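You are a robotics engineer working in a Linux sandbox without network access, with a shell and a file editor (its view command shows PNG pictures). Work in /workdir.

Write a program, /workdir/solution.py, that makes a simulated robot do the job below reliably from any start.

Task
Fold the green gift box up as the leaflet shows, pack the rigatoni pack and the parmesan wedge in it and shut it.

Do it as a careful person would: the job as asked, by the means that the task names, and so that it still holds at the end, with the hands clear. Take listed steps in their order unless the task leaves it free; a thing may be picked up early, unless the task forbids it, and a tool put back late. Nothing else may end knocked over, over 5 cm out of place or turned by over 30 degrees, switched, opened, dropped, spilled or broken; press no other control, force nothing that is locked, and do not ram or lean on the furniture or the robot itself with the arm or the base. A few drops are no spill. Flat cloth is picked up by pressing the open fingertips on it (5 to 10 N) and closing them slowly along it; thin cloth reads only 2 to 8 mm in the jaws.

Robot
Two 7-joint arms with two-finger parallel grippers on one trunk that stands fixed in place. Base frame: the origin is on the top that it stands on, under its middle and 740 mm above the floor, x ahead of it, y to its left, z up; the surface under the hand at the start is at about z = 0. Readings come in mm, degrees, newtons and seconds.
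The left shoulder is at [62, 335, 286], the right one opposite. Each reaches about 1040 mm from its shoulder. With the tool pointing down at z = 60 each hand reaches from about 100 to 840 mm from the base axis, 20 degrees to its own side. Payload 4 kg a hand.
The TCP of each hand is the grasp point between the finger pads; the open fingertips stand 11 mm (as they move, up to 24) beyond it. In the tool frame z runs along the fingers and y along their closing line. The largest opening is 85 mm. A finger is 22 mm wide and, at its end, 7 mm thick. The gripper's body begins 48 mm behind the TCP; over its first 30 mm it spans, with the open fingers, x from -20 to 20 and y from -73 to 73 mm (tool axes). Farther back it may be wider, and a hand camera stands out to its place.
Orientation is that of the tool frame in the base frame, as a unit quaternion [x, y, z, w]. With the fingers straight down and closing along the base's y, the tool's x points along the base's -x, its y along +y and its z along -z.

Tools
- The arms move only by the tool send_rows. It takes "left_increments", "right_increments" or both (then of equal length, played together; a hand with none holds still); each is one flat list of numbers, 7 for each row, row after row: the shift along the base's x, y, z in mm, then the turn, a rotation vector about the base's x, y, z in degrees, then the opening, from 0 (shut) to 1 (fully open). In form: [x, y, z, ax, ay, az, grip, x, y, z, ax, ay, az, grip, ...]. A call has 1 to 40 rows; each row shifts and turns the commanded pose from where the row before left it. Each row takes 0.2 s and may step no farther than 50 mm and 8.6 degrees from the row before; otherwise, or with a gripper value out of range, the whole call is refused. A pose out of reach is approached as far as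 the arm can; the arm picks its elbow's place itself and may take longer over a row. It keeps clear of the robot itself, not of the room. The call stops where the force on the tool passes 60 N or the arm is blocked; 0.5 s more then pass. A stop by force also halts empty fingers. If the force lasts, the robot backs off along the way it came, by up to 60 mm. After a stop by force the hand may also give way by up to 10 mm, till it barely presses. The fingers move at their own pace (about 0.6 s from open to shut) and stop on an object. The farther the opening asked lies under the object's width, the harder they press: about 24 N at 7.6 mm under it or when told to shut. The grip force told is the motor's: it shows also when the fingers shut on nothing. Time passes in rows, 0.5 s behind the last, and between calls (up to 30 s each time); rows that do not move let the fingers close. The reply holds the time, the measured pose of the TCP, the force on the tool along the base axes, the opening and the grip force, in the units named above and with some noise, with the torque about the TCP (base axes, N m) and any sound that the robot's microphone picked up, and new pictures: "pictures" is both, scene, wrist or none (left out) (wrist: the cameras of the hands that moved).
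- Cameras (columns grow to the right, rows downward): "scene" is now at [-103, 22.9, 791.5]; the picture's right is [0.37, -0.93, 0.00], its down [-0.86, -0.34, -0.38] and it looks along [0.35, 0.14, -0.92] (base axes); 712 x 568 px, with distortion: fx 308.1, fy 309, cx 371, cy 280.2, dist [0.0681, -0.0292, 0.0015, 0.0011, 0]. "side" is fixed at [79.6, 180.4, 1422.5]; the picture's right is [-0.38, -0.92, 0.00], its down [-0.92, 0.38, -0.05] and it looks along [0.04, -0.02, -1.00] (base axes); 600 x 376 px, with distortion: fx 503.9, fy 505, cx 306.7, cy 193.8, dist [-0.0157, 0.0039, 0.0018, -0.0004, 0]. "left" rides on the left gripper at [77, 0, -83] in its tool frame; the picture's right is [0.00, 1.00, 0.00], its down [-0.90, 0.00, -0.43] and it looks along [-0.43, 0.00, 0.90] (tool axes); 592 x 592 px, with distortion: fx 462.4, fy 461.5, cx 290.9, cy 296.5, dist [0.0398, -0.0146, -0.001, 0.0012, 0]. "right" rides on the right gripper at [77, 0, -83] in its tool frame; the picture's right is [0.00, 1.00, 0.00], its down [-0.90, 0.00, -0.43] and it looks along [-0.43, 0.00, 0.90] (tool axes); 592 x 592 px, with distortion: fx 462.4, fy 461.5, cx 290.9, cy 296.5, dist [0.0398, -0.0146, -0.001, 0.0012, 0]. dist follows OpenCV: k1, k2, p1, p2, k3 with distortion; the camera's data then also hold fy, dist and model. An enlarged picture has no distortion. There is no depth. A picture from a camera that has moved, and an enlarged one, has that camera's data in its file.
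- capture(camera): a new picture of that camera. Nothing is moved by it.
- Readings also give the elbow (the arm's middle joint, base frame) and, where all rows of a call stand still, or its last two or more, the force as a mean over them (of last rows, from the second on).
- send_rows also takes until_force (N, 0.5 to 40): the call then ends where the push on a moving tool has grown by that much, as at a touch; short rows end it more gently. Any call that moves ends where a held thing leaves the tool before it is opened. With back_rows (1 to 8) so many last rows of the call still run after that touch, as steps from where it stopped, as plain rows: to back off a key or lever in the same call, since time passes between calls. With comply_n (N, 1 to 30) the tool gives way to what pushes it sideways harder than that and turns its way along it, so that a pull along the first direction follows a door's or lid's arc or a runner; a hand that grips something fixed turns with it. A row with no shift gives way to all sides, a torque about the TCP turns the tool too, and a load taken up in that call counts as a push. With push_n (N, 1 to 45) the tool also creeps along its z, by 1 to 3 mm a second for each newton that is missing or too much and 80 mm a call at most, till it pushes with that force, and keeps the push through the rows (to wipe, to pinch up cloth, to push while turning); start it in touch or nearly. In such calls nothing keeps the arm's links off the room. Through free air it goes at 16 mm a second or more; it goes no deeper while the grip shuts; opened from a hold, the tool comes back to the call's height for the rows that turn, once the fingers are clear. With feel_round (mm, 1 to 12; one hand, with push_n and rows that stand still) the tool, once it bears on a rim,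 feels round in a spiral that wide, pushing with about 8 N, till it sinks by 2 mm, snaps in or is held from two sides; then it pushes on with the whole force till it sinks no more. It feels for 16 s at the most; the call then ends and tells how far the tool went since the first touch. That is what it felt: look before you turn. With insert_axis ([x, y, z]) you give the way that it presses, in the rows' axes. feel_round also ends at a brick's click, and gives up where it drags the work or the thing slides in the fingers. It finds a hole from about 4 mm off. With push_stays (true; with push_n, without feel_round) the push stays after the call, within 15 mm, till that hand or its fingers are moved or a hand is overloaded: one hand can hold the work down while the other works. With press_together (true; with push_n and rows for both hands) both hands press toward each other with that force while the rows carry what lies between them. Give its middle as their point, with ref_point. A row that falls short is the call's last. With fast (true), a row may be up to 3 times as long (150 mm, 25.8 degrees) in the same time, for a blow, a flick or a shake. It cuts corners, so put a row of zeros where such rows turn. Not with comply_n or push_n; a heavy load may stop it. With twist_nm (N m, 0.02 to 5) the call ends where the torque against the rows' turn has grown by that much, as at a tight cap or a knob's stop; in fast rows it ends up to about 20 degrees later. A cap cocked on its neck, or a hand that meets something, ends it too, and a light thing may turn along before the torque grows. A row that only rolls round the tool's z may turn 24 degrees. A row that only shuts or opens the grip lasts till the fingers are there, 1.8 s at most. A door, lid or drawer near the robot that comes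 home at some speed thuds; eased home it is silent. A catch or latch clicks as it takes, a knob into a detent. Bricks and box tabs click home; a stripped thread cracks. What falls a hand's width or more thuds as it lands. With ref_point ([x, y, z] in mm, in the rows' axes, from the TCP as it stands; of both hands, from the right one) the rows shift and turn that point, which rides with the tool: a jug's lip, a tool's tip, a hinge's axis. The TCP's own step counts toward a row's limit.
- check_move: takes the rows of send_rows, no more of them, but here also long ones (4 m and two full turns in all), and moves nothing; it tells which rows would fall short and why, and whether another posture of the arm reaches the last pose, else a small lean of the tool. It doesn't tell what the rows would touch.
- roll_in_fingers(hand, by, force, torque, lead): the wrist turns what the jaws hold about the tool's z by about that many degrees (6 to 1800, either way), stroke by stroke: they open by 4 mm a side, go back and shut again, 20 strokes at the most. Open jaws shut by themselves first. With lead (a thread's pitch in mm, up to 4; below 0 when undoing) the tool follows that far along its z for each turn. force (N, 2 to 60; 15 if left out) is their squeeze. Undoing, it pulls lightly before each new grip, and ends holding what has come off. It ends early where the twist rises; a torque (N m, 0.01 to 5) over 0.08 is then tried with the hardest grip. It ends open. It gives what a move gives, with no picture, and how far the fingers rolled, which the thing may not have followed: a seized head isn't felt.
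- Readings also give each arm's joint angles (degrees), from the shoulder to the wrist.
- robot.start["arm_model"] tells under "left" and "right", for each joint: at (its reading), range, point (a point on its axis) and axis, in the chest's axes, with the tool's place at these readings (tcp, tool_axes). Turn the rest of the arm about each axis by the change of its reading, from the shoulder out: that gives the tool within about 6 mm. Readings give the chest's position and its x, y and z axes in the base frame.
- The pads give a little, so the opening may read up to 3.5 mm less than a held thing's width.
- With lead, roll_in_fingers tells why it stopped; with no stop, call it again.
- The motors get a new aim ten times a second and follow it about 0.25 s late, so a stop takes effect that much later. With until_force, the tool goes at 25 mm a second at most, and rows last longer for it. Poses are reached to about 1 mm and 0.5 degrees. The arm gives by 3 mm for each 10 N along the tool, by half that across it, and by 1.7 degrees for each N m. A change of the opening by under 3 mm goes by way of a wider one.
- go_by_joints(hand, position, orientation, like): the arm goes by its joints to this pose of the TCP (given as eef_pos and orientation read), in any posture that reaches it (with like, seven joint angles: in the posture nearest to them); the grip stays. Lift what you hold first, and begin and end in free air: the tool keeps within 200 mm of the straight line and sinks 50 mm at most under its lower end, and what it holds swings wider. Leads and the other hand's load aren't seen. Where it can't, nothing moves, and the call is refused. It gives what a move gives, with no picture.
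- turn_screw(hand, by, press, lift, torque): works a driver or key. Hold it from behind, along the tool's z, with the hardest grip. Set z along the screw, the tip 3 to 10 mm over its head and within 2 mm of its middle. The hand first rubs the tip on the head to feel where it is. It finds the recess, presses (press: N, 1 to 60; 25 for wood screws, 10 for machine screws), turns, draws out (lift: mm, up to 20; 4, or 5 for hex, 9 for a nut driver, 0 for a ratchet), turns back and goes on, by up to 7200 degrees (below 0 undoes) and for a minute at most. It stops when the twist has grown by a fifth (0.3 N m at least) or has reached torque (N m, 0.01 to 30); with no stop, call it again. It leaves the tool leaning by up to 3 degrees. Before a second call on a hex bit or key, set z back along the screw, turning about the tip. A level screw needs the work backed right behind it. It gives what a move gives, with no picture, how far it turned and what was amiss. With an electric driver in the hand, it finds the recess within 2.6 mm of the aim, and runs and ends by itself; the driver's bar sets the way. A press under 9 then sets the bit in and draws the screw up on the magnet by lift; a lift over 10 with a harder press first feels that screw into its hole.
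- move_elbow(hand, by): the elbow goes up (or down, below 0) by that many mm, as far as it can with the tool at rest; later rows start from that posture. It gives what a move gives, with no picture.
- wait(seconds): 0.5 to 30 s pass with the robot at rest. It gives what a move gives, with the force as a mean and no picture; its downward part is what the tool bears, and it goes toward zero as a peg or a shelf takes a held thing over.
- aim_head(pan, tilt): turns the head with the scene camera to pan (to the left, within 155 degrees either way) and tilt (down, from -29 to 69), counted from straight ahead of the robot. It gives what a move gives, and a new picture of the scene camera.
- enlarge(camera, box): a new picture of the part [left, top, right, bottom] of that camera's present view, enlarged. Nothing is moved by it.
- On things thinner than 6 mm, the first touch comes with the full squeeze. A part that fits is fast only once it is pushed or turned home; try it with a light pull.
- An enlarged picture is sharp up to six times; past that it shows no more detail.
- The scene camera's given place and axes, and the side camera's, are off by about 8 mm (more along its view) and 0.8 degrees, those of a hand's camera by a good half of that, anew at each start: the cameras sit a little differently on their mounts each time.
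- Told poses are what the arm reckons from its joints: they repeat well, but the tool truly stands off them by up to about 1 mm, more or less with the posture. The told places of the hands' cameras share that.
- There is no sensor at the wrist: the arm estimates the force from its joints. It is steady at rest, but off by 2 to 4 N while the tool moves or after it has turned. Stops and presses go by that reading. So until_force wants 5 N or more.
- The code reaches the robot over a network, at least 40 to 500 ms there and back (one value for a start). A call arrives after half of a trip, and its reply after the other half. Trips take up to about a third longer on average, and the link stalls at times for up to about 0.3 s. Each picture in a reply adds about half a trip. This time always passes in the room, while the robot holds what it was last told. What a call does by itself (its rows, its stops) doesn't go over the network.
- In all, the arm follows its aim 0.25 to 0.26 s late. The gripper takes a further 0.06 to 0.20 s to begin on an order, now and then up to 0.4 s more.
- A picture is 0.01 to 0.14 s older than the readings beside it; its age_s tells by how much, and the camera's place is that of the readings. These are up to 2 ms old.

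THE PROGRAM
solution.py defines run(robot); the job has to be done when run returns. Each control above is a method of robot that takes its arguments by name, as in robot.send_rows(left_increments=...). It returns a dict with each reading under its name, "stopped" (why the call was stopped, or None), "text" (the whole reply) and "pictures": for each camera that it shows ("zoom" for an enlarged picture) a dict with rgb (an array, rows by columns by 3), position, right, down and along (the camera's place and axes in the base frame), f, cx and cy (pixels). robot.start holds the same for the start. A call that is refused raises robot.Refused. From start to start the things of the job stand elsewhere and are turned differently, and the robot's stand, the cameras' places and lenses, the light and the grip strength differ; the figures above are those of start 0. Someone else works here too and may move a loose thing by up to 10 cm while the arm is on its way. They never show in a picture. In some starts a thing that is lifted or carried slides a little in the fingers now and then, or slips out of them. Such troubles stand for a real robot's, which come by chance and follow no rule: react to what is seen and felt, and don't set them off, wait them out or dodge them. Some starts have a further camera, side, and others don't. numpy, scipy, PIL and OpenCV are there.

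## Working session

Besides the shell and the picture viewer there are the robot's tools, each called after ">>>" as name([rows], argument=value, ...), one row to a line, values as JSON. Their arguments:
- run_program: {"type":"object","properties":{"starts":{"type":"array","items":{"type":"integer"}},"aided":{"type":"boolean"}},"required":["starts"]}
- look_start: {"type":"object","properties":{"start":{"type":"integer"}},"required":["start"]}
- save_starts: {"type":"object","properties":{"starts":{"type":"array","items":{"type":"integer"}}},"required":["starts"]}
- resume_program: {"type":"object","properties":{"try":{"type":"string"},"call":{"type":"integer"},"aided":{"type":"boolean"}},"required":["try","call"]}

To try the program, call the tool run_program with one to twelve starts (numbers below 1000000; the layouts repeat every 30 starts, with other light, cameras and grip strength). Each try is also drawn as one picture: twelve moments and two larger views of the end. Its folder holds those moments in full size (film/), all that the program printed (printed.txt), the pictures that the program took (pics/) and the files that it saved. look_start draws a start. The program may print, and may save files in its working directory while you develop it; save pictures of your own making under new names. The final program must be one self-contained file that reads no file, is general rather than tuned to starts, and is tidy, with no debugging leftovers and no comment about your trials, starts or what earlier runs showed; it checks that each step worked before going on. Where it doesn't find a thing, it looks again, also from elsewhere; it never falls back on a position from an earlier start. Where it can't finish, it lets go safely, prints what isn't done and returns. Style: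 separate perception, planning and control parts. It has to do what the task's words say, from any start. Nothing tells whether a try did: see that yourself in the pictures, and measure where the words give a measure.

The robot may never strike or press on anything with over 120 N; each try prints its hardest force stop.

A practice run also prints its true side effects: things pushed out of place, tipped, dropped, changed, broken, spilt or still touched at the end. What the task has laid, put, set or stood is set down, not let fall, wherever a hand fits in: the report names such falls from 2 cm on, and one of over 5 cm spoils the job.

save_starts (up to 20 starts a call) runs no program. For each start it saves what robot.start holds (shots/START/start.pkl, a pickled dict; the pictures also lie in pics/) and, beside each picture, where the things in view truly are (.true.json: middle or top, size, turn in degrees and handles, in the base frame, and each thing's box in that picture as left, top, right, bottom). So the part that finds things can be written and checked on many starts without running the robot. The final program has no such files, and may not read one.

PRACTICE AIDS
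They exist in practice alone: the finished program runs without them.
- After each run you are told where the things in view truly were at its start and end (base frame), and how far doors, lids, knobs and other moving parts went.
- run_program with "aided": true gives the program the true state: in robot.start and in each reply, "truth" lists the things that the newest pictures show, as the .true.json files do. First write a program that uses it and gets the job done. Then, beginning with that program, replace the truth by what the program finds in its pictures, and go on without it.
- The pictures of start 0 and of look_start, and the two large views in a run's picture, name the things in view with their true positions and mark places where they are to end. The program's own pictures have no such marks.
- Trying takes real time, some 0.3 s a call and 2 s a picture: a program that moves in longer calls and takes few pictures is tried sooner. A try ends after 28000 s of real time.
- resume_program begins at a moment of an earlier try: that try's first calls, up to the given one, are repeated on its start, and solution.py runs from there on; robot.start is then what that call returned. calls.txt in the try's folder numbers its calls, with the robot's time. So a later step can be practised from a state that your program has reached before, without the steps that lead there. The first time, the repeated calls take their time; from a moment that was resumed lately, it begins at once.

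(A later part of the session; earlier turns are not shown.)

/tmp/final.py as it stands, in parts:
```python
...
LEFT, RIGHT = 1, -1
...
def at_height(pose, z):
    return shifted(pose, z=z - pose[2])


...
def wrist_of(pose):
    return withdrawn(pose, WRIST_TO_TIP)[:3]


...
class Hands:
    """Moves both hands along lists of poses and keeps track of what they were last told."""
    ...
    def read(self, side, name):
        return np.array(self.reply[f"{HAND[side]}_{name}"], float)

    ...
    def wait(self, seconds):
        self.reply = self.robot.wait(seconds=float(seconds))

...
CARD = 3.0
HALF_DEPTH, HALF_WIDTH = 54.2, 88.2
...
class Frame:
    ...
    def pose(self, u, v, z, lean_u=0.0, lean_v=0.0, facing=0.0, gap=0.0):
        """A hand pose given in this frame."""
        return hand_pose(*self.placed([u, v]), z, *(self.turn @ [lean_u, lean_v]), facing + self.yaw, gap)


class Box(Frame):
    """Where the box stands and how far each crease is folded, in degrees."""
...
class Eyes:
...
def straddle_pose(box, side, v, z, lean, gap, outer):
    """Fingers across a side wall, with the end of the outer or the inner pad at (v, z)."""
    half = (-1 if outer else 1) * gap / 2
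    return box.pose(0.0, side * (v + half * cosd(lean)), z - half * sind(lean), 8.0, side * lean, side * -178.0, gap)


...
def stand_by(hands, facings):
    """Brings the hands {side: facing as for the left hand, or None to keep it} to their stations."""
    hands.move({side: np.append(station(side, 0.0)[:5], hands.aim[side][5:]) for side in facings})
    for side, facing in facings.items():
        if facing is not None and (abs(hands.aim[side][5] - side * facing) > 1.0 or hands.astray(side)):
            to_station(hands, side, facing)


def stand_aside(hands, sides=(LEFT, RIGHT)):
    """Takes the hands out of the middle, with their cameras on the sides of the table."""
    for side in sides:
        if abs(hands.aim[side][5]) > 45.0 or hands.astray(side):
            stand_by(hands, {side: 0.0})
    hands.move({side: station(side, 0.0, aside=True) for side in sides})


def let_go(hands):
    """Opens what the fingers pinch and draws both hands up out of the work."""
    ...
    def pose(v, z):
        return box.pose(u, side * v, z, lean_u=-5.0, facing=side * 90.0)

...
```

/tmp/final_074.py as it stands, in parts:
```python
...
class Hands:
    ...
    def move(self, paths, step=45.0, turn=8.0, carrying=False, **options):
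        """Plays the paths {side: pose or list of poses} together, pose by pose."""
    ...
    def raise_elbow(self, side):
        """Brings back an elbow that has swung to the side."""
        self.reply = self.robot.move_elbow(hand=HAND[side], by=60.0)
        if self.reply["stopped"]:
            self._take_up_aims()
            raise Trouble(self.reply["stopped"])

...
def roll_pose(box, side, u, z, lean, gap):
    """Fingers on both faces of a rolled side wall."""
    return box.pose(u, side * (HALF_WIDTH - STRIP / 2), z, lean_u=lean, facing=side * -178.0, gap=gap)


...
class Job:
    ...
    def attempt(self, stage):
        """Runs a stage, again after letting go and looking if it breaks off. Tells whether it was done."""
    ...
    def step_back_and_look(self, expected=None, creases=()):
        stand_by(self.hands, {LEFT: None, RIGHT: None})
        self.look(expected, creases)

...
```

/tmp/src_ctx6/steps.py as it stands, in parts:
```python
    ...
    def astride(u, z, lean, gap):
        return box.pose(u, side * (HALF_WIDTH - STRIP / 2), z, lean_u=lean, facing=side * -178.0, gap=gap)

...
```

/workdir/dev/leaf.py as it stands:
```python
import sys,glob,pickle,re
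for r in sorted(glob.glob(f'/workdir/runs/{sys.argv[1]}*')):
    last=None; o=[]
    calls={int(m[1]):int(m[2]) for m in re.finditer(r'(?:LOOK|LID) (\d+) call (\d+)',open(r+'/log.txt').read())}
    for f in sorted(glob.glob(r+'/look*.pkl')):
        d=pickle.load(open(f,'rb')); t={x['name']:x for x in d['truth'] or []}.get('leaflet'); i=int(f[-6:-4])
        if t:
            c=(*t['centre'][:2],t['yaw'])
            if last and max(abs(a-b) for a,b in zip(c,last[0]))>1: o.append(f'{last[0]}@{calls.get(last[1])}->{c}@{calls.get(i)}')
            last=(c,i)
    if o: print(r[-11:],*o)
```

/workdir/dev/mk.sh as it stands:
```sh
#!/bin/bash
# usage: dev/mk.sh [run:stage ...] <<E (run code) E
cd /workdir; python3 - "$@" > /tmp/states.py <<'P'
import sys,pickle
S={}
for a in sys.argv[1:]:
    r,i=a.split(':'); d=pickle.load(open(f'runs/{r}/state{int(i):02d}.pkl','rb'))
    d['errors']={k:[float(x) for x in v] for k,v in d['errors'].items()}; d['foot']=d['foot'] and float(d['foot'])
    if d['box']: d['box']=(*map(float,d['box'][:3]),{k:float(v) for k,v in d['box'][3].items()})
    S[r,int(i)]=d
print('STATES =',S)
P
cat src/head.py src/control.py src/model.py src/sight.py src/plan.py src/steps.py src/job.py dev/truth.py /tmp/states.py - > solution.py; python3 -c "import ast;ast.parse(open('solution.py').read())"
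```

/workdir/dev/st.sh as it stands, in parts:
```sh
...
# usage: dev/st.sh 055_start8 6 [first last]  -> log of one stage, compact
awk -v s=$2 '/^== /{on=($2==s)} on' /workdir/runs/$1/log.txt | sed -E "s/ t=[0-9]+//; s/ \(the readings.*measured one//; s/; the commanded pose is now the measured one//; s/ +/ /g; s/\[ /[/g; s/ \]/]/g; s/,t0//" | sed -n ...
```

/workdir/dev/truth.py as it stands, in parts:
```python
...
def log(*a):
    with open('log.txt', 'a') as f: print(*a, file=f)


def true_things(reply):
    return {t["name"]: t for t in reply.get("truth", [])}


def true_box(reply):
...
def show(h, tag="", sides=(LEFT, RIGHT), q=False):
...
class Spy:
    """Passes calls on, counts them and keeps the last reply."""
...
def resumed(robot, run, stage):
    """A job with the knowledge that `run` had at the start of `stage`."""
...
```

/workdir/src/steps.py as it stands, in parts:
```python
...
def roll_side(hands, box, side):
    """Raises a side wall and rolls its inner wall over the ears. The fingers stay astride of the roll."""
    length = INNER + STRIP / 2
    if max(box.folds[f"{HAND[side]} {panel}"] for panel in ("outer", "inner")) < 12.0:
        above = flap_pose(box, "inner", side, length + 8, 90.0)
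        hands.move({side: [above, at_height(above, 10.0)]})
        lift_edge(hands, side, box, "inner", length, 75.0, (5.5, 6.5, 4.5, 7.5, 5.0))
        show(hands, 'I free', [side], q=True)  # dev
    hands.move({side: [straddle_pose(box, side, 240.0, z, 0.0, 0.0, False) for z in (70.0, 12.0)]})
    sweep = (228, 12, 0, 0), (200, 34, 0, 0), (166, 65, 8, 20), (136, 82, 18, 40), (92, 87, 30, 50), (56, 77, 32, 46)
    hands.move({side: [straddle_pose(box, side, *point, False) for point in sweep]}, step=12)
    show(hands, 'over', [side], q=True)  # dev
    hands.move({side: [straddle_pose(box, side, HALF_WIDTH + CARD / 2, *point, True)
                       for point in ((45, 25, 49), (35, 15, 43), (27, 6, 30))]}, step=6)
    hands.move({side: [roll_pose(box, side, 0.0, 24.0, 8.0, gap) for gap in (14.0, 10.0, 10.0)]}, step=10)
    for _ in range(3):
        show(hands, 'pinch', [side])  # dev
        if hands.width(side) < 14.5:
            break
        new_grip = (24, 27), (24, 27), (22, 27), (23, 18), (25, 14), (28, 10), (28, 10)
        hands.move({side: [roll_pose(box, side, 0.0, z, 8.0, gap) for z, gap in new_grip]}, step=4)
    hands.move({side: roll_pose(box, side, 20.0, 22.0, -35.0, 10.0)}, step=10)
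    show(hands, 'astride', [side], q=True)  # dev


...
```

```bash
cd /workdir; python3 /tmp/leaf.py 075 | cut -c1-70; grep -n -i -E "stop|block" runs/075_start3012/calls.txt | head -5; sed -n '262,306p' runs/075_start3012/calls.txt | awk '{printf "%s:%s:%s ", $1,$2,substr($4,1,4)}'; echo; grep -l "was blocked" runs/06*/log.txt runs/05*/log.txt 2>/dev/null | head; grep -h "was blocked" runs/06*/log.txt | cut -c1-200 | head -5
```

```text
3000 001_scene.png 42 leaflet shift px [-0.03  0.04] background [0.01 
3002 001_scene.png 23 leaflet shift px [0.02 0.02] background [-0.02 -
3003 001_scene.png 36 leaflet shift px [-0.    0.05] background [0.01 
3004 001_scene.png 52 leaflet shift px [0.01 0.03] background [ 0.03 -
3006 001_scene.png 27 leaflet shift px [0.   0.01] background [ 0.01 -
3009 001_scene.png 39 leaflet shift px [ 0.04 -0.02] background [-0.  
3011 001_scene.png 32 leaflet shift px [0.07 0.08] background [-0.02 -
3012 001_scene.png 15 leaflet shift px [-0.13  0.18] background [0.02 
3014 001_scene.png 19 leaflet shift px [0.06 0.01] background [-0.01 -
262:764.9:go_b 263:766.7:send 264:767.0:enla 265:768.5:send 266:778.6:go_b 267:780.6:send 268:782.0:send 269:786.1:send 270:788.1:send 271:790.6:send 272:790.9:enla 273:792.5:send 274:802.5:go_b 275:804.6:send 276:806.6:send 277:807.0:enla 278:809.5:send 279:810.7:send 280:812.4:send 281:813.6:send 282:816.2:send 283:819.1:send 284:821.1:send 285:824.9:send 286:830.3:send 287:833.3:send 288:835.8:send 289:838.8:send 290:839.7:send 291:843.5:send 292:847.2:send 293:852.1:go_b 294:853.3:send 295:854.3:send 296:858.4:go_b 297:859.4:send 298:864.9:go_b 299:866.6:send 300:867.0:enla 301:871.4:send 302:876.9:go_b 303:882.5:go_b 304:884.5:send 305:887.2:send 306:887.5:enla 
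runs/062_start86/log.txt
runs/055_start27/log.txt
runs/055_start9/log.txt
runs/056_start18/log.txt
runs/056_start26/log.txt
runs/056_start27/log.txt
runs/056_start28/log.txt
runs/056_start5/log.txt
runs/056_start8/log.txt
runs/058_start42/log.txt
   ! 23 send_rows the left upper arm leant on something, up to 113 N stopped in row 12 (left hand): the arm was blocked (upper arm on something outside); the commanded pose is now the measured one
TROUBLE stopped in row 12 (left hand): the arm was blocked (upper arm on something outside); the commanded pose is now the measured one t=62 |l e=[0. 0. 0.] F=[ 0  0 -1] w=53.9 q=[-12  28  -5 137   0 
   ! 25 send_rows the left upper arm leant on something, up to 47 N stopped in row 4 (left hand): the arm was blocked (upper arm on something outside); the commanded pose is now the measured one
TROUBLE stopped in row 4 (left hand): the arm was blocked (upper arm on something outside); the commanded pose is now the measured one t=64 |l e=[0. 0. 0.] F=[0 0 1] w=67.6 q=[-12  27  -5 137   0  20 
```

```bash
cd /workdir; dev/mk.sh <<'E'
def run(robot):
    log(robot.start['text'])
    hands = Hands(robot)
    for s in (LEFT, RIGHT): log(hands.aim[s], wrist_of(hands.aim[s]))
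    log(true_box(robot.start).__dict__ if 'truth' in robot.start and 'green gift box' in true_things(robot.start) else None)
    r = robot.wait(seconds=1.0); log(r['text'])
E
```

```text
(no output)
```

>>> resume_program(try="075_start3012", call=290, aided=true)

```text
start 3012: the program ran to its end; ended at 853 s after 1 calls; force stops 2, the hardest at 66 N; side effects: none; picture: runs/076_start3012/film.png
truly, at the start (base frame, mm): green gift box middle [128.0, 131.0, 2.0], turned -108.0 degrees; rigatoni pack middle [298.0, 370.0, 10.0], turned -100.0 degrees; green gift box inside top [132.0, 130.0, 3.0], turned -108.0 degrees; parmesan wedge middle [367.0, -130.0, 9.0], turned 98.0 degrees; green gift box tuck flap middle [366.0, 53.0, 2.0], turned to -0.0 degrees (shut 90.0, open 0.0); leaflet middle [505.0, 181.0, 133.0], turned -89.0 degrees; green gift box lid middle [290.0, 78.0, 2.0], turned to -0.0 degrees (shut 90.0, open 0.0); green gift box right lid wing middle [258.0, -17.0, 2.0], turned to 0.0 degrees (shut 90.0, open 0.0); green gift box left lid wing middle [321.0, 173.0, 2.0], turned to 0.0 degrees (shut 90.0, open 0.0); green gift box back wall middle [210.0, 104.0, 2.0], turned to -0.0 degrees (shut 90.0, open 0.0); green gift box right back ear middle [174.0, 1.0, 2.0], turned to 0.0 degrees (shut 90.0, open 0.0); green gift box left back ear middle [242.0, 208.0, 2.0], turned to 0.0 degrees (shut 90.0, open 0.0); green gift box right outer wall middle [91.0, 17.0, 2.0], turned to -0.0 degrees (shut 90.0, open 0.0); green gift box left outer wall middle [166.0, 245.0, 2.0], turned to -0.0 degrees (shut 90.0, open 0.0); green gift box right wall top middle [80.0, -16.0, 2.0], turned to 0.0 degrees (shut 90.0,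 open 0.0); green gift box left wall top middle [177.0, 278.0, 2.0], turned to 0.0 degrees (shut 90.0, open 0.0)
truly, at the end (base frame, mm): green gift box middle [299.0, -62.0, 2.0], turned -85.0 degrees; rigatoni pack middle [298.0, 370.0, 10.0], turned -100.0 degrees; green gift box inside top [303.0, -62.0, 4.0], turned -85.0 degrees; parmesan wedge middle [329.0, -352.0, 9.0], turned 36.0 degrees; green gift box back wall middle [375.0, -56.0, 25.0], turned to 46.3 degrees (shut 90.0, open 0.0); green gift box left outer wall middle [289.0, 58.0, 2.0], turned to -1.4 degrees (shut 90.0, open 0.0); green gift box left back ear middle [367.0, 53.0, 22.0], turned to -8.8 degrees (shut 90.0, open 0.0); green gift box front wall middle [215.0, -69.0, 2.0], turned to 0.3 degrees (shut 90.0, open 0.0); green gift box left wall top middle [286.0, 92.0, 2.0], turned to 0.2 degrees (shut 90.0, open 0.0); green gift box left front ear middle [206.0, 39.0, 3.0], turned to 0.3 degrees (shut 90.0, open 0.0); green gift box lid middle [432.0, -51.0, 87.0], turned to 0.8 degrees (shut 90.0, open 0.0); green gift box left lid wing middle [424.0, 49.0, 87.0], turned to 0.3 degrees (shut 90.0, open 0.0); green gift box left inner wall middle [283.0, 127.0, 2.0], turned to 0.8 degrees (shut 90.0, open 0.0); green gift box right lid wing middle [441.0, -151.0, 86.0], turned to 0.1 degrees (shut 90.0, open 0.0); green gift box tuck flap middle [479.0, -48.0, 150.0], turned to 17.7 degrees (shut 90.0, open 0.0); green gift box right back ear middle [385.0, -164.0, 22.0], turned to -5.5 degrees (shut 90.0, open 0.0)
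truly, parts that move: green gift box tuck flap turns from 90 (shut) to 0 (open) degrees: -0 at the start, -6.5 to 111.3 on the way, 17.7 at the end; green gift box lid turns from 90 (shut) to 0 (open) degrees: -0 at the start, -43 to 13.3 on the way, 0.8 at the end; green gift box right lid wing turns from 90 (shut) to 0 (open) degrees: 0 at the start, 0 to 0.2 on the way, 0.1 at the end; green gift box left lid wing turns from 90 (shut) to 0 (open) degrees: 0 at the start, 0 to 0.4 on the way, 0.3 at the end; green gift box back wall turns from 90 (shut) to 0 (open) degrees: -0 at the start, -0.1 to 148.6 on the way, 46.3 at the end; green gift box right back ear turns from 90 (shut) to 0 (open) degrees: 0 at the start, -28.7 to 0.1 on the way, -5.5 at the end; green gift box left back ear turns from 90 (shut) to 0 (open) degrees: 0 at the start, -70.3 to 0.3 on the way, -8.8 at the end; green gift box right outer wall turns from 90 (shut) to 0 (open) degrees: -0 at the start, -0.1 to 0.8 on the way, 0.8 at the end
```

```bash
cd /workdir; cp /tmp/final_074.py solution.py; grep -v -E "moment|chest|head pan|orientation|grasp" runs/076_start3012/log.txt | cut -c1-260 | head -24
```

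```text
time: 851.3
left_eef_pos: [307.1, -14.1, 40.9]
left_contact_force: [-0.6, -1.4, 0.2]
left_grip_width: 10.3
left_joint angles: [107.5, 48.2, 41.2, 126.1, 37.3, 8.4, 62.5]
left_elbow: [-27.8, 26.1, 563.0]
right_eef_pos: [367.7, -137.8, 216.8]
right_contact_force: [-4.2, 3.3, 2.3]
right_grip_width: 85.1
right_joint angles: [14.8, 8.9, -12.3, 116.5, -7.2, 47.0, -112.6]
right_elbow: [122.9, -318.9, 702.1]
right joints allow a turn about the tool's z of: [60.0, -360.0]
stops so far: 2, the hardest at 66 N
[ 320.9  -14.1   21.3  -35.2   -0.1 -178.2   10.3] [129.1 -14.5 293.5]
[ 368.4 -136.   206.8   -3.9  -10.1  -90.3   85. ] [ 345.7 -194.1  533.9]
{'x': 299.3638034925139, 'y': -61.76212935528606, 'yaw': 4.691928034780359, 'turn': array([[ 1. , -0.1],
       [ 0.1,  1. ]]), 'folds': {'front': 0.3, 'back': 46.3, 'lid': 0.8, 'tuck': 17.7, 'left front ear': 0.3, 'left back ear': -8.8, 'left wing': 0.3, 'left outer': -1.4, 'left strip': 0.2, 'left inner': 0.8, 'right front ear': 0.0, 'right back ear': -5.5, 'ri
time: 853.1
left_eef_pos: [307.1, -14.1, 40.8]
left_contact_force: [-0.6, -1.6, 0.2]
left_mean force: [-0.7, -1.45, 0.1]
left_grip_width: 10.3
left_joint angles: [107.5, 48.2, 41.2, 126.1, 37.3, 8.4, 62.4]
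left_elbow: [-27.8, 26.1, 563.0]
```

```bash
cd /workdir; python3 - <<'E'
import glob,re,numpy as np
R=[]
for f in sorted(glob.glob('runs/06[235]_*/log.txt')):
    t=open(f).read()
    a=re.findall(r'^astride.*\|l .*q=\[(.*?)\] ey=(-?\d+)',t,re.M); b=re.findall(r'^left roll.*\|l .*q=\[(.*?)\] ey=(-?\d+)',t,re.M); c=re.findall(r'^over t.*\|l .*q=\[(.*?)\] ey=(-?\d+)',t,re.M)
    if a and b: R.append([[*map(int,x[0][0].split()),int(x[0][1])] for x in (c,a,b)])
R=np.array(R); print(len(R))
for i,n in enumerate(('over','astride','left roll')): print(n,'min',R[:,i].min(0),'med',np.median(R[:,i],0).astype(int),'max',R[:,i].max(0))
print(sorted(R[:,1,7]))
E
grep -h -i -E "robot's body|robot itself|trunk|own" runs/06[235]_*/log.txt | grep '!' | cut -c1-170 | head -5
```

```text
33
over min [ -2  43 -49 126 -11   7 138 336] med [ -1  44 -47 126  -4   8 148 342] max [  0  45 -46 128   7   9 154 349]
astride min [104  46  37 126  36   8  48  28] med [107  47  40 126  43   9  57  31] max [108  48  41 127  51  11  64  35]
left roll min [ 86  23   9 121  41  35  63 159] med [ 88  23  13 121  43  36  66 162] max [ 92  24  18 122  46  38  70 165]
[np.int64(28), np.int64(28), np.int64(28), np.int64(28), np.int64(29), np.int64(29), np.int64(29), np.int64(29), np.int64(29), np.int64(29), np.int64(30), np.int64(30), np.int64(30), np.int64(30), np.int64(30), np.int64(31), np.int64(31), np.int64(31), np.int64(31), np.int64(31), np.int64(31), np.int64(31), np.int64(31), np.int64(31), np.int64(31), np.int64(32), np.int64(32), np.int64(32), np.int64(32), np.int64(33), np.int64(33), np.int64(33), np.int64(35)]
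```

```bash
cd /workdir; python3 - <<'P'
p='src/steps.py'; s=open(p).read()
old='''    hands.move({side: roll_pose(box, side, 20.0, 22.0, -35.0, 10.0)}, step=10)
'''
new='''    hands.move({side: roll_pose(box, side, 13.0, 23.0, -20.0, 10.0)}, step=10)
    show(hands, 'half', [side], q=True)  # dev
    hands.raise_elbow(side)
    show(hands, 'raised', [side], q=True)  # dev
    hands.move({side: roll_pose(box, side, 20.0, 22.0, -35.0, 10.0)}, step=10)
'''
assert old in s
open(p,'w').write(s.replace(old,new))
P
cp /tmp/final_074.py dev/final_074.py
dev/mk.sh 065_start148:11 <<'E'
def run(robot):
    job = resumed(robot, '065_start148', 11)
    job.step_back_and_look(creases=("lid",))
    stages = list(job.stages())
    for i in (11, 12): print(job.attempt(stages[i]))
E
```

```text
(no output)
```

>>> resume_program(try="065_start148", call=229, aided=true)

```text
start 148: the program ran to its end; ended at 921 s after 109 calls; force stops 0; side effects: none; picture: runs/077_start148/film.png
truly, at the start (base frame, mm): green gift box middle [91.0, -164.0, 2.0], turned -76.0 degrees; rigatoni pack middle [400.0, 57.0, 10.0], turned -6.0 degrees; green gift box inside top [95.0, -163.0, 3.0], turned -76.0 degrees; parmesan wedge middle [254.0, -401.0, 9.0], turned -39.0 degrees; green gift box tuck flap middle [334.0, -104.0, 2.0], turned to -0.0 degrees (shut 90.0, open 0.0); green gift box left lid wing middle [232.0, -26.0, 2.0], turned to 0.0 degrees (shut 90.0, open 0.0); green gift box lid middle [256.0, -123.0, 2.0], turned to -0.0 degrees (shut 90.0, open 0.0); leaflet middle [531.0, -246.0, 133.0], turned -89.0 degrees; green gift box left back ear middle [147.0, -38.0, 2.0], turned to 0.0 degrees (shut 90.0, open 0.0); green gift box right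 lid wing middle [280.0, -221.0, 2.0], turned to 0.0 degrees (shut 90.0, open 0.0); green gift box back wall middle [175.0, -143.0, 2.0], turned to -0.0 degrees (shut 90.0, open 0.0); green gift box right back ear middle [199.0, -249.0, 2.0], turned to 0.0 degrees (shut 90.0, open 0.0); green gift box left outer wall middle [63.0, -47.0, 2.0], turned to -0.0 degrees (shut 90.0, open 0.0); green gift box right inner wall middle [136.0, -347.0, 2.0], turned to 0.0 degrees (shut 90.0, open 0.0); green gift box left inner wall middle [46.0, 20.0, 2.0], turned to 0.0 degrees (shut 90.0, open 0.0); green gift box right wall top middle [128.0, -314.0, 2.0], turned to 0.0 degrees (shut 90.0, open 0.0)
truly, at the end (base frame, mm): green gift box middle [304.0, -98.0, 2.0], turned -91.0 degrees; rigatoni pack middle [334.0, 359.0, 10.0], turned 145.0 degrees; green gift box inside top [308.0, -99.0, 3.0], turned -91.0 degrees; parmesan wedge middle [254.0, -401.0, 9.0], turned -39.0 degrees; green gift box right lid wing middle [373.0, -200.0, 115.0], turned to -0.2 degrees (shut 90.0, open 0.0); green gift box tuck flap middle [390.0, -100.0, 192.0], turned to 17.7 degrees (shut 90.0, open 0.0); green gift box right wall top middle [302.0, -184.0, 64.0], turned to 92.4 degrees (shut 90.0, open 0.0); green gift box lid middle [374.0, -99.0, 115.0], turned to -17.2 degrees (shut 90.0, open 0.0); green gift box right outer wall middle [302.0, -187.0, 33.0], turned to 89.6 degrees (shut 90.0, open 0.0); green gift box right front ear middle [272.0, -183.0, 32.0], turned to 89.5 degrees (shut 90.0, open 0.0); green gift box right inner wall middle [302.0, -180.0, 33.0], turned to 86.9 degrees (shut 90.0, open 0.0); green gift box right back ear middle [333.0, -184.0, 32.0], turned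 to 89.5 degrees (shut 90.0, open 0.0); green gift box front wall middle [249.0, -98.0, 33.0], turned to 89.2 degrees (shut 90.0, open 0.0); green gift box back wall middle [358.0, -99.0, 33.0], turned to 89.6 degrees (shut 90.0, open 0.0); green gift box left wall top middle [305.0, -13.0, 64.0], turned to 92.6 degrees (shut 90.0, open 0.0); green gift box left lid wing middle [375.0, 1.0, 115.0], turned to 0.1 degrees (shut 90.0, open 0.0)
truly, parts that move: green gift box tuck flap turns from 90 (shut) to 0 (open) degrees: -0 at the start, -7.3 to 110.8 on the way, 17.7 at the end; green gift box left lid wing turns from 90 (shut) to 0 (open) degrees: 0 at the start, 0 to 0.1 on the way, 0.1 at the end; green gift box lid turns from 90 (shut) to 0 (open) degrees: -0 at the start, -41.5 to 11.6 on the way, -17.2 at the end; green gift box left back ear turns from 90 (shut) to 0 (open) degrees: 0 at the start, -27.8 to 147.6 on the way, 89.5 at the end; green gift box right lid wing turns from 90 (shut) to 0 (open) degrees: 0 at the start, -0.8 to 1 on the way, -0.2 at the end; green gift box back wall turns from 90 (shut) to 0 (open) degrees: -0 at the start, -0.1 to 148.2 on the way, 89.6 at the end; green gift box right back ear turns from 90 (shut) to 0 (open) degrees: 0 at the start, -27.8 to 146.4 on the way, 89.5 at the end; green gift box left outer wall turns from 90 (shut) to 0 (open) degrees: -0 at the start, -0.1 to 90.5 on the way, 89.6 at the end
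True
roll the left wall: stopped in row 1 (left hand): the arm was blocked (arm near the robot's body); the commanded pose is now the measured one
True
```

```bash
cd /workdir; grep -E "^(half|raised|astride|press|left roll|TROUBLE|   !)" runs/077_start148/log.txt | sed -E 's/ t=[0-9]+//' | cut -c1-170; echo; grep -E "^(astride|press)" runs/065_start148/log.txt | head -14 | sed -E 's/ t=[0-9]+//' | cut -c1-120
```

```text
   ! 18 send_rows stopped in row 11 (right hand): the held thing left the tool; the commanded pose is now the measured one
half |r e=[-2.2 -0.3 -0.9] F=[-3  2  0] w=12.0 q=[ 82  35  21 129  32  11  82] ey=-92 | 293.8,54.9,0.2,t0 rS54 rI123
raised |r e=[-1.9 -0.5 -0.9] F=[-2  1  0] w=11.6 q=[ 73  34   9 129  54  16  61] ey=-107 | 294.1,54.8,0.5,t0 rS55
astride |r e=[-1.6 -0.6 -0.1] F=[-4  0  2] w=11.2 q=[ 62  43 -22 133  94  48  10] ey=-82 | 294.2,54.7,0.4,t0 
press 7 9 |r e=[-0.3 -1.2  7.7] F=[-1 -4 21] w=11.2 | 296.9,54.4,-1.2,t1 B88 L-15 rS70 rI109
press 3 9 |r e=[-0.2 -1.1 11.4] F=[-1 -6 30] w=10.8 | 297.0,54.4,-1.2,t1 
press -1 9 |r e=[-0.4 -1.1 14.9] F=[-2 -8 41] w=10.8 | 297.0,54.6,-1.3,t1 
press -1 4 |r e=[-0.5 -1.1 14.7] F=[-1 -8 43] w=10.8 | 297.0,54.6,-0.9,t1 
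press -4 4 |r e=[-0.4 -1.1 17.7] F=[-2 -8 49] w=10.8 | 297.0,54.6,-0.9,t1 
press 20 9 |r e=[-0.8 -0.5 -0.4] F=[0 0 1] w=22.8 | 296.0,50.2,-0.0,t1 L-16 T18 rS56 rI110
press 20 3 |r e=[-0.4 -0.4 -1.5] F=[ 0 -1  1] w=9.2 | 298.8,55.8,-2.1,t1 rS60 rI120
   ! 33 send_rows heard: click, click
press 3 9 |r e=[-0.6  0.3  9.3] F=[-2 -4 28] w=9.6 | 298.8,56.6,-1.8,t2 B90 rS87 rI93
press -4 9 |r e=[-0.8  0.5 15.5] F=[-4 -6 44] w=9.2 | 298.2,56.5,-1.5,t1 rS94 rI87
left roll |r e=[ 0.1 -0.5 -1.5] F=[ 1 -1  1] w=30.4 q=[ 52  23 -32 127  62  48  46] ey=-206 | 299.9,55.0,-1.2,t0 
half |l e=[-2.7 -0.  -0.9] F=[-4 -1  3] w=12.0 q=[ 81  37  18 121  25  17  88] ey=80 | 301.0,-97.4,-1.3,t0 lS54 lI123
raised |l e=[-2.5  0.1 -0.9] F=[-4 -1  3] w=11.6 q=[ 81  37  18 121  25  17  88] ey=80 | 301.0,-97.4,-1.3,t0 
astride |l e=[-2.5 -0.1  0. ] F=[-4  0  0] w=11.6 q=[108  48  41 127  36   8  64] ey=29 | 302.3,-97.4,-1.6,t0 lS56
   ! 67 send_rows stopped in row 1 (left hand): the arm was blocked (arm near the robot's body); the commanded pose is now the measured one
TROUBLE stopped in row 1 (left hand): the arm was blocked (arm near the robot's body); the commanded pose is now the measured one |l e=[0. 0. 0.] F=[0 0 2] w=10.8 q=[108 
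half |l e=[-0.6  0.2  0.2] F=[ 1 -2  0] w=12.3 q=[ 83  37  22 122  20  16  92] ey=77 | 301.0,-96.3,-0.6,t0 
raised |l e=[-0.6  0.7 -0.1] F=[ 0 -3  0] w=11.6 q=[ 76  36  11 122  39  19  74] ey=89 | 301.0,-96.3,-0.6,t0 lS55 lI122
astride |l e=[-2.8  0.7 -0.3] F=[-5 -2  2] w=11.2 q=[106  47  39 127  48   9  52] ey=30 | 301.0,-96.2,-0.6,t0 
press 7 9 |l e=[-0.9  1.5  6.6] F=[ 0  1 21] w=10.0 | 304.9,-96.2,0.7,t1 lS78 lI102
   ! 101 send_rows heard: click, click
press 3 9 |l e=[-0.8  1.4 10.2] F=[-3  2 31] w=10.0 | 304.9,-96.2,0.7,t1 lS80 lI100
   ! 102 send_rows stopped in row 1 (left hand): the held thing left the tool; the commanded pose is now the measured one
press -1 9 |l e=[ 0.4 -0.4 12.1] F=[-7  1 26] w=10.4 | 304.0,-97.8,-1.1,t1 L-11 lS93 lI88
left roll |l e=[-0.3 -1.3 -1.1] F=[ 2 -2  0] w=30.0 q=[ 87  24  12 121  45  37  64] ey=160 | 302.6,-98.4,-0.6,t3 L-15

astride |r e=[-2.9 -0.7 -2.5] F=[-4 -2  1] w=11.6 q=[ 52  48 -37 133  95  61  10] ey=-90
press 7 9 |r e=[-0.  -0.5  6.1] F=[ 0 -5 20] w=10.0
press 3 9 |r e=[-0.  -0.4  9.6] F=[ 0 -5 28] w=10.0
press -1 9 |r e=[-0.2  0.  13.2] F=[-1 -5 36] w=10.0
astride |l e=[-2.8 -0.2 -0.1] F=[-7  0  2] w=11.6 q=[106  47  39 127  49   8  52] ey=31
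press 7 9 |l e=[-0.1  1.9  7.8] F=[-2  2 23] w=9.2
press 3 9 |l e=[-0.   1.9 10.2] F=[-4  4 28] w=9.6
press -1 9 |l e=[-0.1  1.4 13.2] F=[-4  3 38] w=9.6
press 82 |r e=[-0.7 -0.   0.3] F=[ 1 -1  2] w=30.0
press 88 |r e=[-0.2  0.3 -0. ] F=[ 1 -1  0] w=25.6
press 90 |r e=[-0.2  0.   1.2] F=[ 0 -2  2] w=25.6
press 90 |r e=[ 0.8 -0.   3.6] F=[ 0 -2  7] w=26.0
```

```bash
cd /workdir; python3 - <<'P'
p='src/steps.py'; s=open(p).read()
a=s.index("    hands.move({side: roll_pose(box, side, 13.0, 23.0, -20.0"); b=s.index("    show(hands, 'astride'")
s=s[:a]+'''    hands.move({side: roll_pose(box, side, 20.0, 22.0, -35.0, 10.0)}, step=10)
    show(hands, 'half', [side], q=True)  # dev
    hands.raise_elbow(side)
'''+s[b:]
open(p,'w').write(s)
P
cat > /tmp/roll.sh <<'X'
cd /workdir; dev/mk.sh 065_start148:11 <<'E'
def run(robot):
    job = resumed(robot, '065_start148', 11)
    job.step_back_and_look(creases=("lid",))
    stages = list(job.stages())
    for i in (11, 12): print(job.attempt(stages[i]))
E
X
bash /tmp/roll.sh
```

```text
(no output)
```

>>> resume_program(try="065_start148", call=229, aided=true)

```text
start 148: the program ran to its end; ended at 830 s after 71 calls; force stops 0; side effects: none; picture: runs/078_start148/film.png
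truly, at the start (base frame, mm): green gift box middle [91.0, -164.0, 2.0], turned -76.0 degrees; rigatoni pack middle [400.0, 57.0, 10.0], turned -6.0 degrees; green gift box inside top [95.0, -163.0, 3.0], turned -76.0 degrees; parmesan wedge middle [254.0, -401.0, 9.0], turned -39.0 degrees; green gift box tuck flap middle [334.0, -104.0, 2.0], turned to -0.0 degrees (shut 90.0, open 0.0); green gift box left lid wing middle [232.0, -26.0, 2.0], turned to 0.0 degrees (shut 90.0, open 0.0); green gift box lid middle [256.0, -123.0, 2.0], turned to -0.0 degrees (shut 90.0, open 0.0); leaflet middle [531.0, -246.0, 133.0], turned -89.0 degrees; green gift box left back ear middle [147.0, -38.0, 2.0], turned to 0.0 degrees (shut 90.0, open 0.0); green gift box right lid wing middle [280.0, -221.0, 2.0], turned to 0.0 degrees (shut 90.0, open 0.0); green gift box back wall middle [175.0, -143.0, 2.0], turned to -0.0 degrees (shut 90.0, open 0.0); green gift box right back ear middle [199.0, -249.0, 2.0], turned to 0.0 degrees (shut 90.0, open 0.0); green gift box left outer wall middle [63.0, -47.0, 2.0], turned to -0.0 degrees (shut 90.0, open 0.0); green gift box right inner wall middle [136.0, -347.0, 2.0], turned to 0.0 degrees (shut 90.0, open 0.0); green gift box left inner wall middle [46.0, 20.0, 2.0], turned to 0.0 degrees (shut 90.0, open 0.0); green gift box right wall top middle [128.0, -314.0, 2.0], turned to 0.0 degrees (shut 90.0, open 0.0)
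truly, at the end (base frame, mm): green gift box middle [301.0, -99.0, 2.0], turned -92.0 degrees; rigatoni pack middle [334.0, 359.0, 10.0], turned 145.0 degrees; green gift box inside top [305.0, -100.0, 3.0], turned -92.0 degrees; parmesan wedge middle [254.0, -401.0, 9.0], turned -39.0 degrees; green gift box right lid wing middle [369.0, -202.0, 115.0], turned to -0.2 degrees (shut 90.0, open 0.0); green gift box tuck flap middle [389.0, -103.0, 192.0], turned to 17.7 degrees (shut 90.0, open 0.0); green gift box right wall top middle [298.0, -184.0, 65.0], turned to 90.4 degrees (shut 90.0, open 0.0); green gift box lid middle [373.0, -102.0, 114.0], turned to -16.6 degrees (shut 90.0, open 0.0); green gift box right outer wall middle [297.0, -188.0, 33.0], turned to 89.6 degrees (shut 90.0, open 0.0); green gift box right inner wall middle [298.0, -181.0, 34.0], turned to 89.0 degrees (shut 90.0, open 0.0); green gift box right front ear middle [268.0, -183.0, 32.0], turned to 89.5 degrees (shut 90.0, open 0.0); green gift box right back ear middle [329.0, -186.0, 32.0], turned to 89.5 degrees (shut 90.0, open 0.0); green gift box front wall middle [247.0, -97.0, 33.0], turned to 90.1 degrees (shut 90.0, open 0.0); green gift box back wall middle [356.0, -102.0, 33.0], turned to 88.5 degrees (shut 90.0, open 0.0); green gift box left wall top middle [305.0, -14.0, 65.0], turned to 90.1 degrees (shut 90.0, open 0.0); green gift box left lid wing middle [377.0, -2.0, 115.0], turned to 0.1 degrees (shut 90.0, open 0.0)
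truly, parts that move: green gift box tuck flap turns from 90 (shut) to 0 (open) degrees: -0 at the start, -0 to 20.3 on the way, 17.7 at the end; green gift box left lid wing turns from 90 (shut) to 0 (open) degrees: 0 at the start, 0 to 0.1 on the way, 0.1 at the end; green gift box lid turns from 90 (shut) to 0 (open) degrees: -0 at the start, -19.7 to -0 on the way, -16.6 at the end; green gift box left back ear turns from 90 (shut) to 0 (open) degrees: 0 at the start, 0 to 90 on the way, 89.5 at the end; green gift box right lid wing turns from 90 (shut) to 0 (open) degrees: 0 at the start, -0.2 to 0 on the way, -0.2 at the end; green gift box back wall turns from 90 (shut) to 0 (open) degrees: -0 at the start, -0 to 88.5 on the way, 88.5 at the end; green gift box right back ear turns from 90 (shut) to 0 (open) degrees: 0 at the start, 0 to 90 on the way, 89.5 at the end; green gift box left outer wall turns from 90 (shut) to 0 (open) degrees: -0 at the start, -0 to 90.5 on the way, 89.6 at the end
True
True
```

```bash
cd /workdir; grep -E "^(half|raised|astride|press|left roll|TROUBLE|   !)" runs/078_start148/log.txt | sed -E 's/ t=[0-9]+//' | cut -c1-150
```

```text
   ! 18 send_rows stopped in row 11 (right hand): the held thing left the tool; the commanded pose is now the measured one
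half |r e=[-2.7 -0.1 -0.2] F=[-5 -3  0] w=11.6 q=[ 52  48 -37 132  93  60  12] ey=-91 | 294.3,54.8,0.2,t0 rS54 rI122
astride |r e=[-0.5 -0.6 -0.7] F=[-3 -1  0] w=11.6 q=[ 77  40  -1 133  91  35  11] ey=-66 | 294.3,54.7,0.3,t0 rS56
   ! 25 send_rows heard: click, click
press 7 9 |r e=[-0.2 -1.8  6.3] F=[-2 -4 21] w=10.0 | 295.9,54.2,-0.7,t1 B88 L-15 rS82 rI98
   ! 26 send_rows stopped in row 1 (right hand): the held thing left the tool; the commanded pose is now the measured one
press 3 9 |r e=[ 0.4 -0.6  9.2] F=[ 0 -6 30] w=10.0 | 296.9,55.2,-0.7,t0 rS86 rI94
press -1 9 |r e=[ 0.2 -0.6 12.7] F=[ 0 -6 40] w=10.0 | 296.9,55.3,-0.5,t0 rS91 rI89
left roll |r e=[-0.4  1.3 -0.5] F=[1 0 0] w=30.0 q=[ 68  20 -11 128  57  41  52] ey=-199 | 296.6,56.8,-0.0,t1 L-16
half |l e=[-1.7 -0.1 -0.6] F=[-6  0  1] w=11.6 q=[106  47  39 127  48   8  53] ey=30 | 301.0,-98.3,-0.6,t0 lS55 lI122
astride |l e=[-0.5 -0.  -0.8] F=[-3 -1  2] w=11.2 q=[ 91  42  17 126  78  23  25] ey=46 | 301.3,-98.0,-1.0,t0 lS56
   ! 62 send_rows heard: click, click
press 7 9 |l e=[1.3 2.  6.5] F=[-2  1 22] w=9.6 | 305.1,-97.1,0.7,t1 lS81 lI99
press 3 9 |l e=[0.7 1.8 9.4] F=[-2  3 32] w=9.6 | 305.1,-97.1,0.7,t1 lS86 lI94
   ! 64 send_rows stopped in row 1 (left hand): the held thing left the tool; the commanded pose is now the measured one
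press -1 9 |l e=[ 1.1  2.1 12.6] F=[-2  5 39] w=10.0 | 304.1,-96.7,0.1,t1 lS91 lI89
left roll |l e=[ 0.2 -1.  -1.4] F=[ 1 -1  0] w=30.0 q=[ 79  24   2 121  49  40  60] ey=166 | 300.3,-98.9,-2.1,t3 L-14
```

```bash
cd /workdir; dev/mk.sh <<'E'
def run(robot):
    robot = Spy(robot); hands = Hands(robot); rng = np.random.default_rng(1); side = LEFT
    stand_aside(hands)
    for k in range(20):
        x, y, yaw = rng.uniform(293, 303), rng.uniform(-102, -95), rng.uniform(-2.5, 0.5)
        for mode in (0, 1):
            box = Box(x, y, yaw, {'back': 86.0, 'lid': -18.0, 'tuck': 17.0}); res = 'ok'; phase = 'go'
            try:
                stand_by(hands, {side: -90.0, -side: 90.0})
                hold = box.pose(-2.0, -side * 42.0, 12.0, lean_v=-side * 10.0, facing=-side * 90.0, gap=10.0)
                hands.move({-side: [at_height(hold, 100.0), hold]})
                hands.move({side: [straddle_pose(box, side, 240.0, 70.0, 0.0, 0.0, False), straddle_pose(box, side, 92, 87, 30, 50, False)]})
                hands.move({side: [straddle_pose(box, side, HALF_WIDTH + CARD / 2, *point, True) for point in ((45, 25, 49), (35, 15, 43), (27, 6, 30))]}, step=6)
                hands.move({side: [roll_pose(box, side, 0.0, 24.0, 8.0, gap) for gap in (14.0, 10.0, 10.0)]}, step=10)
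                phase = 'lean'; hands.move({side: roll_pose(box, side, 20.0, 22.0, -35.0, 10.0)}, step=10)
                e0 = hands.read(side, 'elbow')
                if mode: phase = 'raise'; hands.raise_elbow(side)
                phase = 'hook'; hands.move({-side: at_height(hands.aim[-side], 200.0)})
                phase = 'press'; hands.move({side: roll_pose(box, side, 20.0, 12.0, -35.0, 9.0)}, step=4)
            except Trouble as t: res = phase + ' ' + str(t)[:70]
            log('TRY', mode, e0, hands.read(side, 'elbow'), res)
            let_go(hands)
E
```

```text
(no output)
```

>>> resume_program(try="074_start193", call=1, aided=true)

```text
start 193: the program ran to its end; ended at 1340 s after 555 calls; force stops 0; side effects: none; picture: runs/079_start193/film.png
truly, at the start (base frame, mm): green gift box middle [123.0, 89.0, 2.0], turned -87.0 degrees; rigatoni pack middle [312.0, 318.0, 10.0], turned -93.0 degrees; green gift box inside top [127.0, 89.0, 3.0], turned -87.0 degrees; parmesan wedge middle [240.0, -366.0, 9.0], turned -131.0 degrees; leaflet middle [504.0, 54.0, 133.0], turned -88.0 degrees; green gift box right lid wing middle [297.0, -2.0, 2.0], turned to 0.0 degrees (shut 90.0, open 0.0); green gift box tuck flap middle [372.0, 102.0, 2.0], turned to -0.0 degrees (shut 90.0, open 0.0); green gift box left lid wing middle [287.0, 198.0, 2.0], turned to 0.0 degrees (shut 90.0, open 0.0); green gift box lid middle [292.0, 98.0, 2.0], turned to -0.0 degrees (shut 90.0, open 0.0); green gift box right back ear middle [212.0, -15.0, 2.0], turned to 0.0 degrees (shut 90.0, open 0.0); green gift box left back ear middle [201.0, 202.0, 2.0], turned to 0.0 degrees (shut 90.0, open 0.0); green gift box back wall middle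 [208.0, 93.0, 2.0], turned to -0.0 degrees (shut 90.0, open 0.0); green gift box right wall top middle [130.0, -66.0, 2.0], turned to 0.0 degrees (shut 90.0, open 0.0); green gift box right inner wall middle [132.0, -100.0, 2.0], turned to 0.0 degrees (shut 90.0, open 0.0); green gift box left wall top middle [115.0, 244.0, 2.0], turned to 0.0 degrees (shut 90.0, open 0.0); green gift box left outer wall middle [117.0, 209.0, 2.0], turned to -0.0 degrees (shut 90.0, open 0.0)
truly, at the end (base frame, mm): green gift box middle [123.0, 89.0, 2.0], turned -87.0 degrees; rigatoni pack middle [312.0, 318.0, 10.0], turned -93.0 degrees; green gift box inside top [127.0, 89.0, 3.0], turned -87.0 degrees; parmesan wedge middle [240.0, -366.0, 9.0], turned -131.0 degrees; green gift box left lid wing middle [287.0, 198.0, 2.0], turned to 0.0 degrees (shut 90.0, open 0.0); green gift box left back ear middle [201.0, 202.0, 2.0], turned to 0.0 degrees (shut 90.0, open 0.0); green gift box lid middle [292.0, 98.0, 2.0], turned to -0.0 degrees (shut 90.0, open 0.0); green gift box back wall middle [208.0, 93.0, 2.0], turned to -0.0 degrees (shut 90.0, open 0.0); green gift box tuck flap middle [372.0, 102.0, 2.0], turned to -0.0 degrees (shut 90.0, open 0.0); green gift box left outer wall middle [117.0, 209.0, 2.0], turned to -0.0 degrees (shut 90.0, open 0.0); green gift box left wall top middle [115.0, 244.0, 2.0], turned to 0.0 degrees (shut 90.0, open 0.0); green gift box left inner wall middle [113.0, 278.0, 2.0], turned to 0.0 degrees (shut 90.0, open 0.0); green gift box right inner wall middle [132.0, -100.0, 2.0], turned to 0.0 degrees (shut 90.0, open 0.0); leaflet middle [504.0, 54.0, 133.0], turned -88.0 degrees; green gift box right back ear middle [212.0, -15.0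, 2.0], turned to 0.0 degrees (shut 90.0, open 0.0); green gift box right wall top middle [130.0, -66.0, 2.0], turned to 0.0 degrees (shut 90.0, open 0.0)
truly, parts that move: green gift box right lid wing turns from 90 (shut) to 0 (open) degrees: 0 at the start, 0 to 0 on the way, 0 at the end; green gift box tuck flap turns from 90 (shut) to 0 (open) degrees: -0 at the start, -0 to -0 on the way, -0 at the end; green gift box left lid wing turns from 90 (shut) to 0 (open) degrees: 0 at the start, 0 to 0 on the way, 0 at the end; green gift box lid turns from 90 (shut) to 0 (open) degrees: -0 at the start, -0 to -0 on the way, -0 at the end; green gift box right back ear turns from 90 (shut) to 0 (open) degrees: 0 at the start, 0 to 0 on the way, 0 at the end; green gift box left back ear turns from 90 (shut) to 0 (open) degrees: 0 at the start, 0 to 0 on the way, 0 at the end; green gift box back wall turns from 90 (shut) to 0 (open) degrees: -0 at the start, -0 to -0 on the way, -0 at the end; green gift box right wall top turns from 90 (shut) to 0 (open) degrees: 0 at the start, 0 to 0 on the way, 0 at the end
```

```bash
cd /workdir; for m in 0 1; do echo mode $m: $(grep -c "^TRY $m" runs/079_start193/log.txt) tries; grep "^TRY $m" runs/079_start193/log.txt | grep -v "ok$" | cut -c1-150; grep "^TRY $m" runs/079_start193/log.txt | head -3; done; grep -c leant runs/079_start193/log.txt
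```

```text
mode 0: 20 tries
TRY 0 [-14.8  31.1 573.1] [-19.  22. 562.] ok
TRY 0 [-22.   28.1 567. ] [-22.3  19.  557. ] ok
TRY 0 [-24.1  27.9 565.9] [-19.8  19.9 558.8] ok
mode 1: 20 tries
TRY 1 [-26.1  28.9 566.9] [ 81.9  43.  592.9] ok
TRY 1 [-22.2  26.9 566. ] [105.1  46.1 593. ] ok
TRY 1 [-22.   28.  567.1] [103.   46.  592.9] ok
0
```

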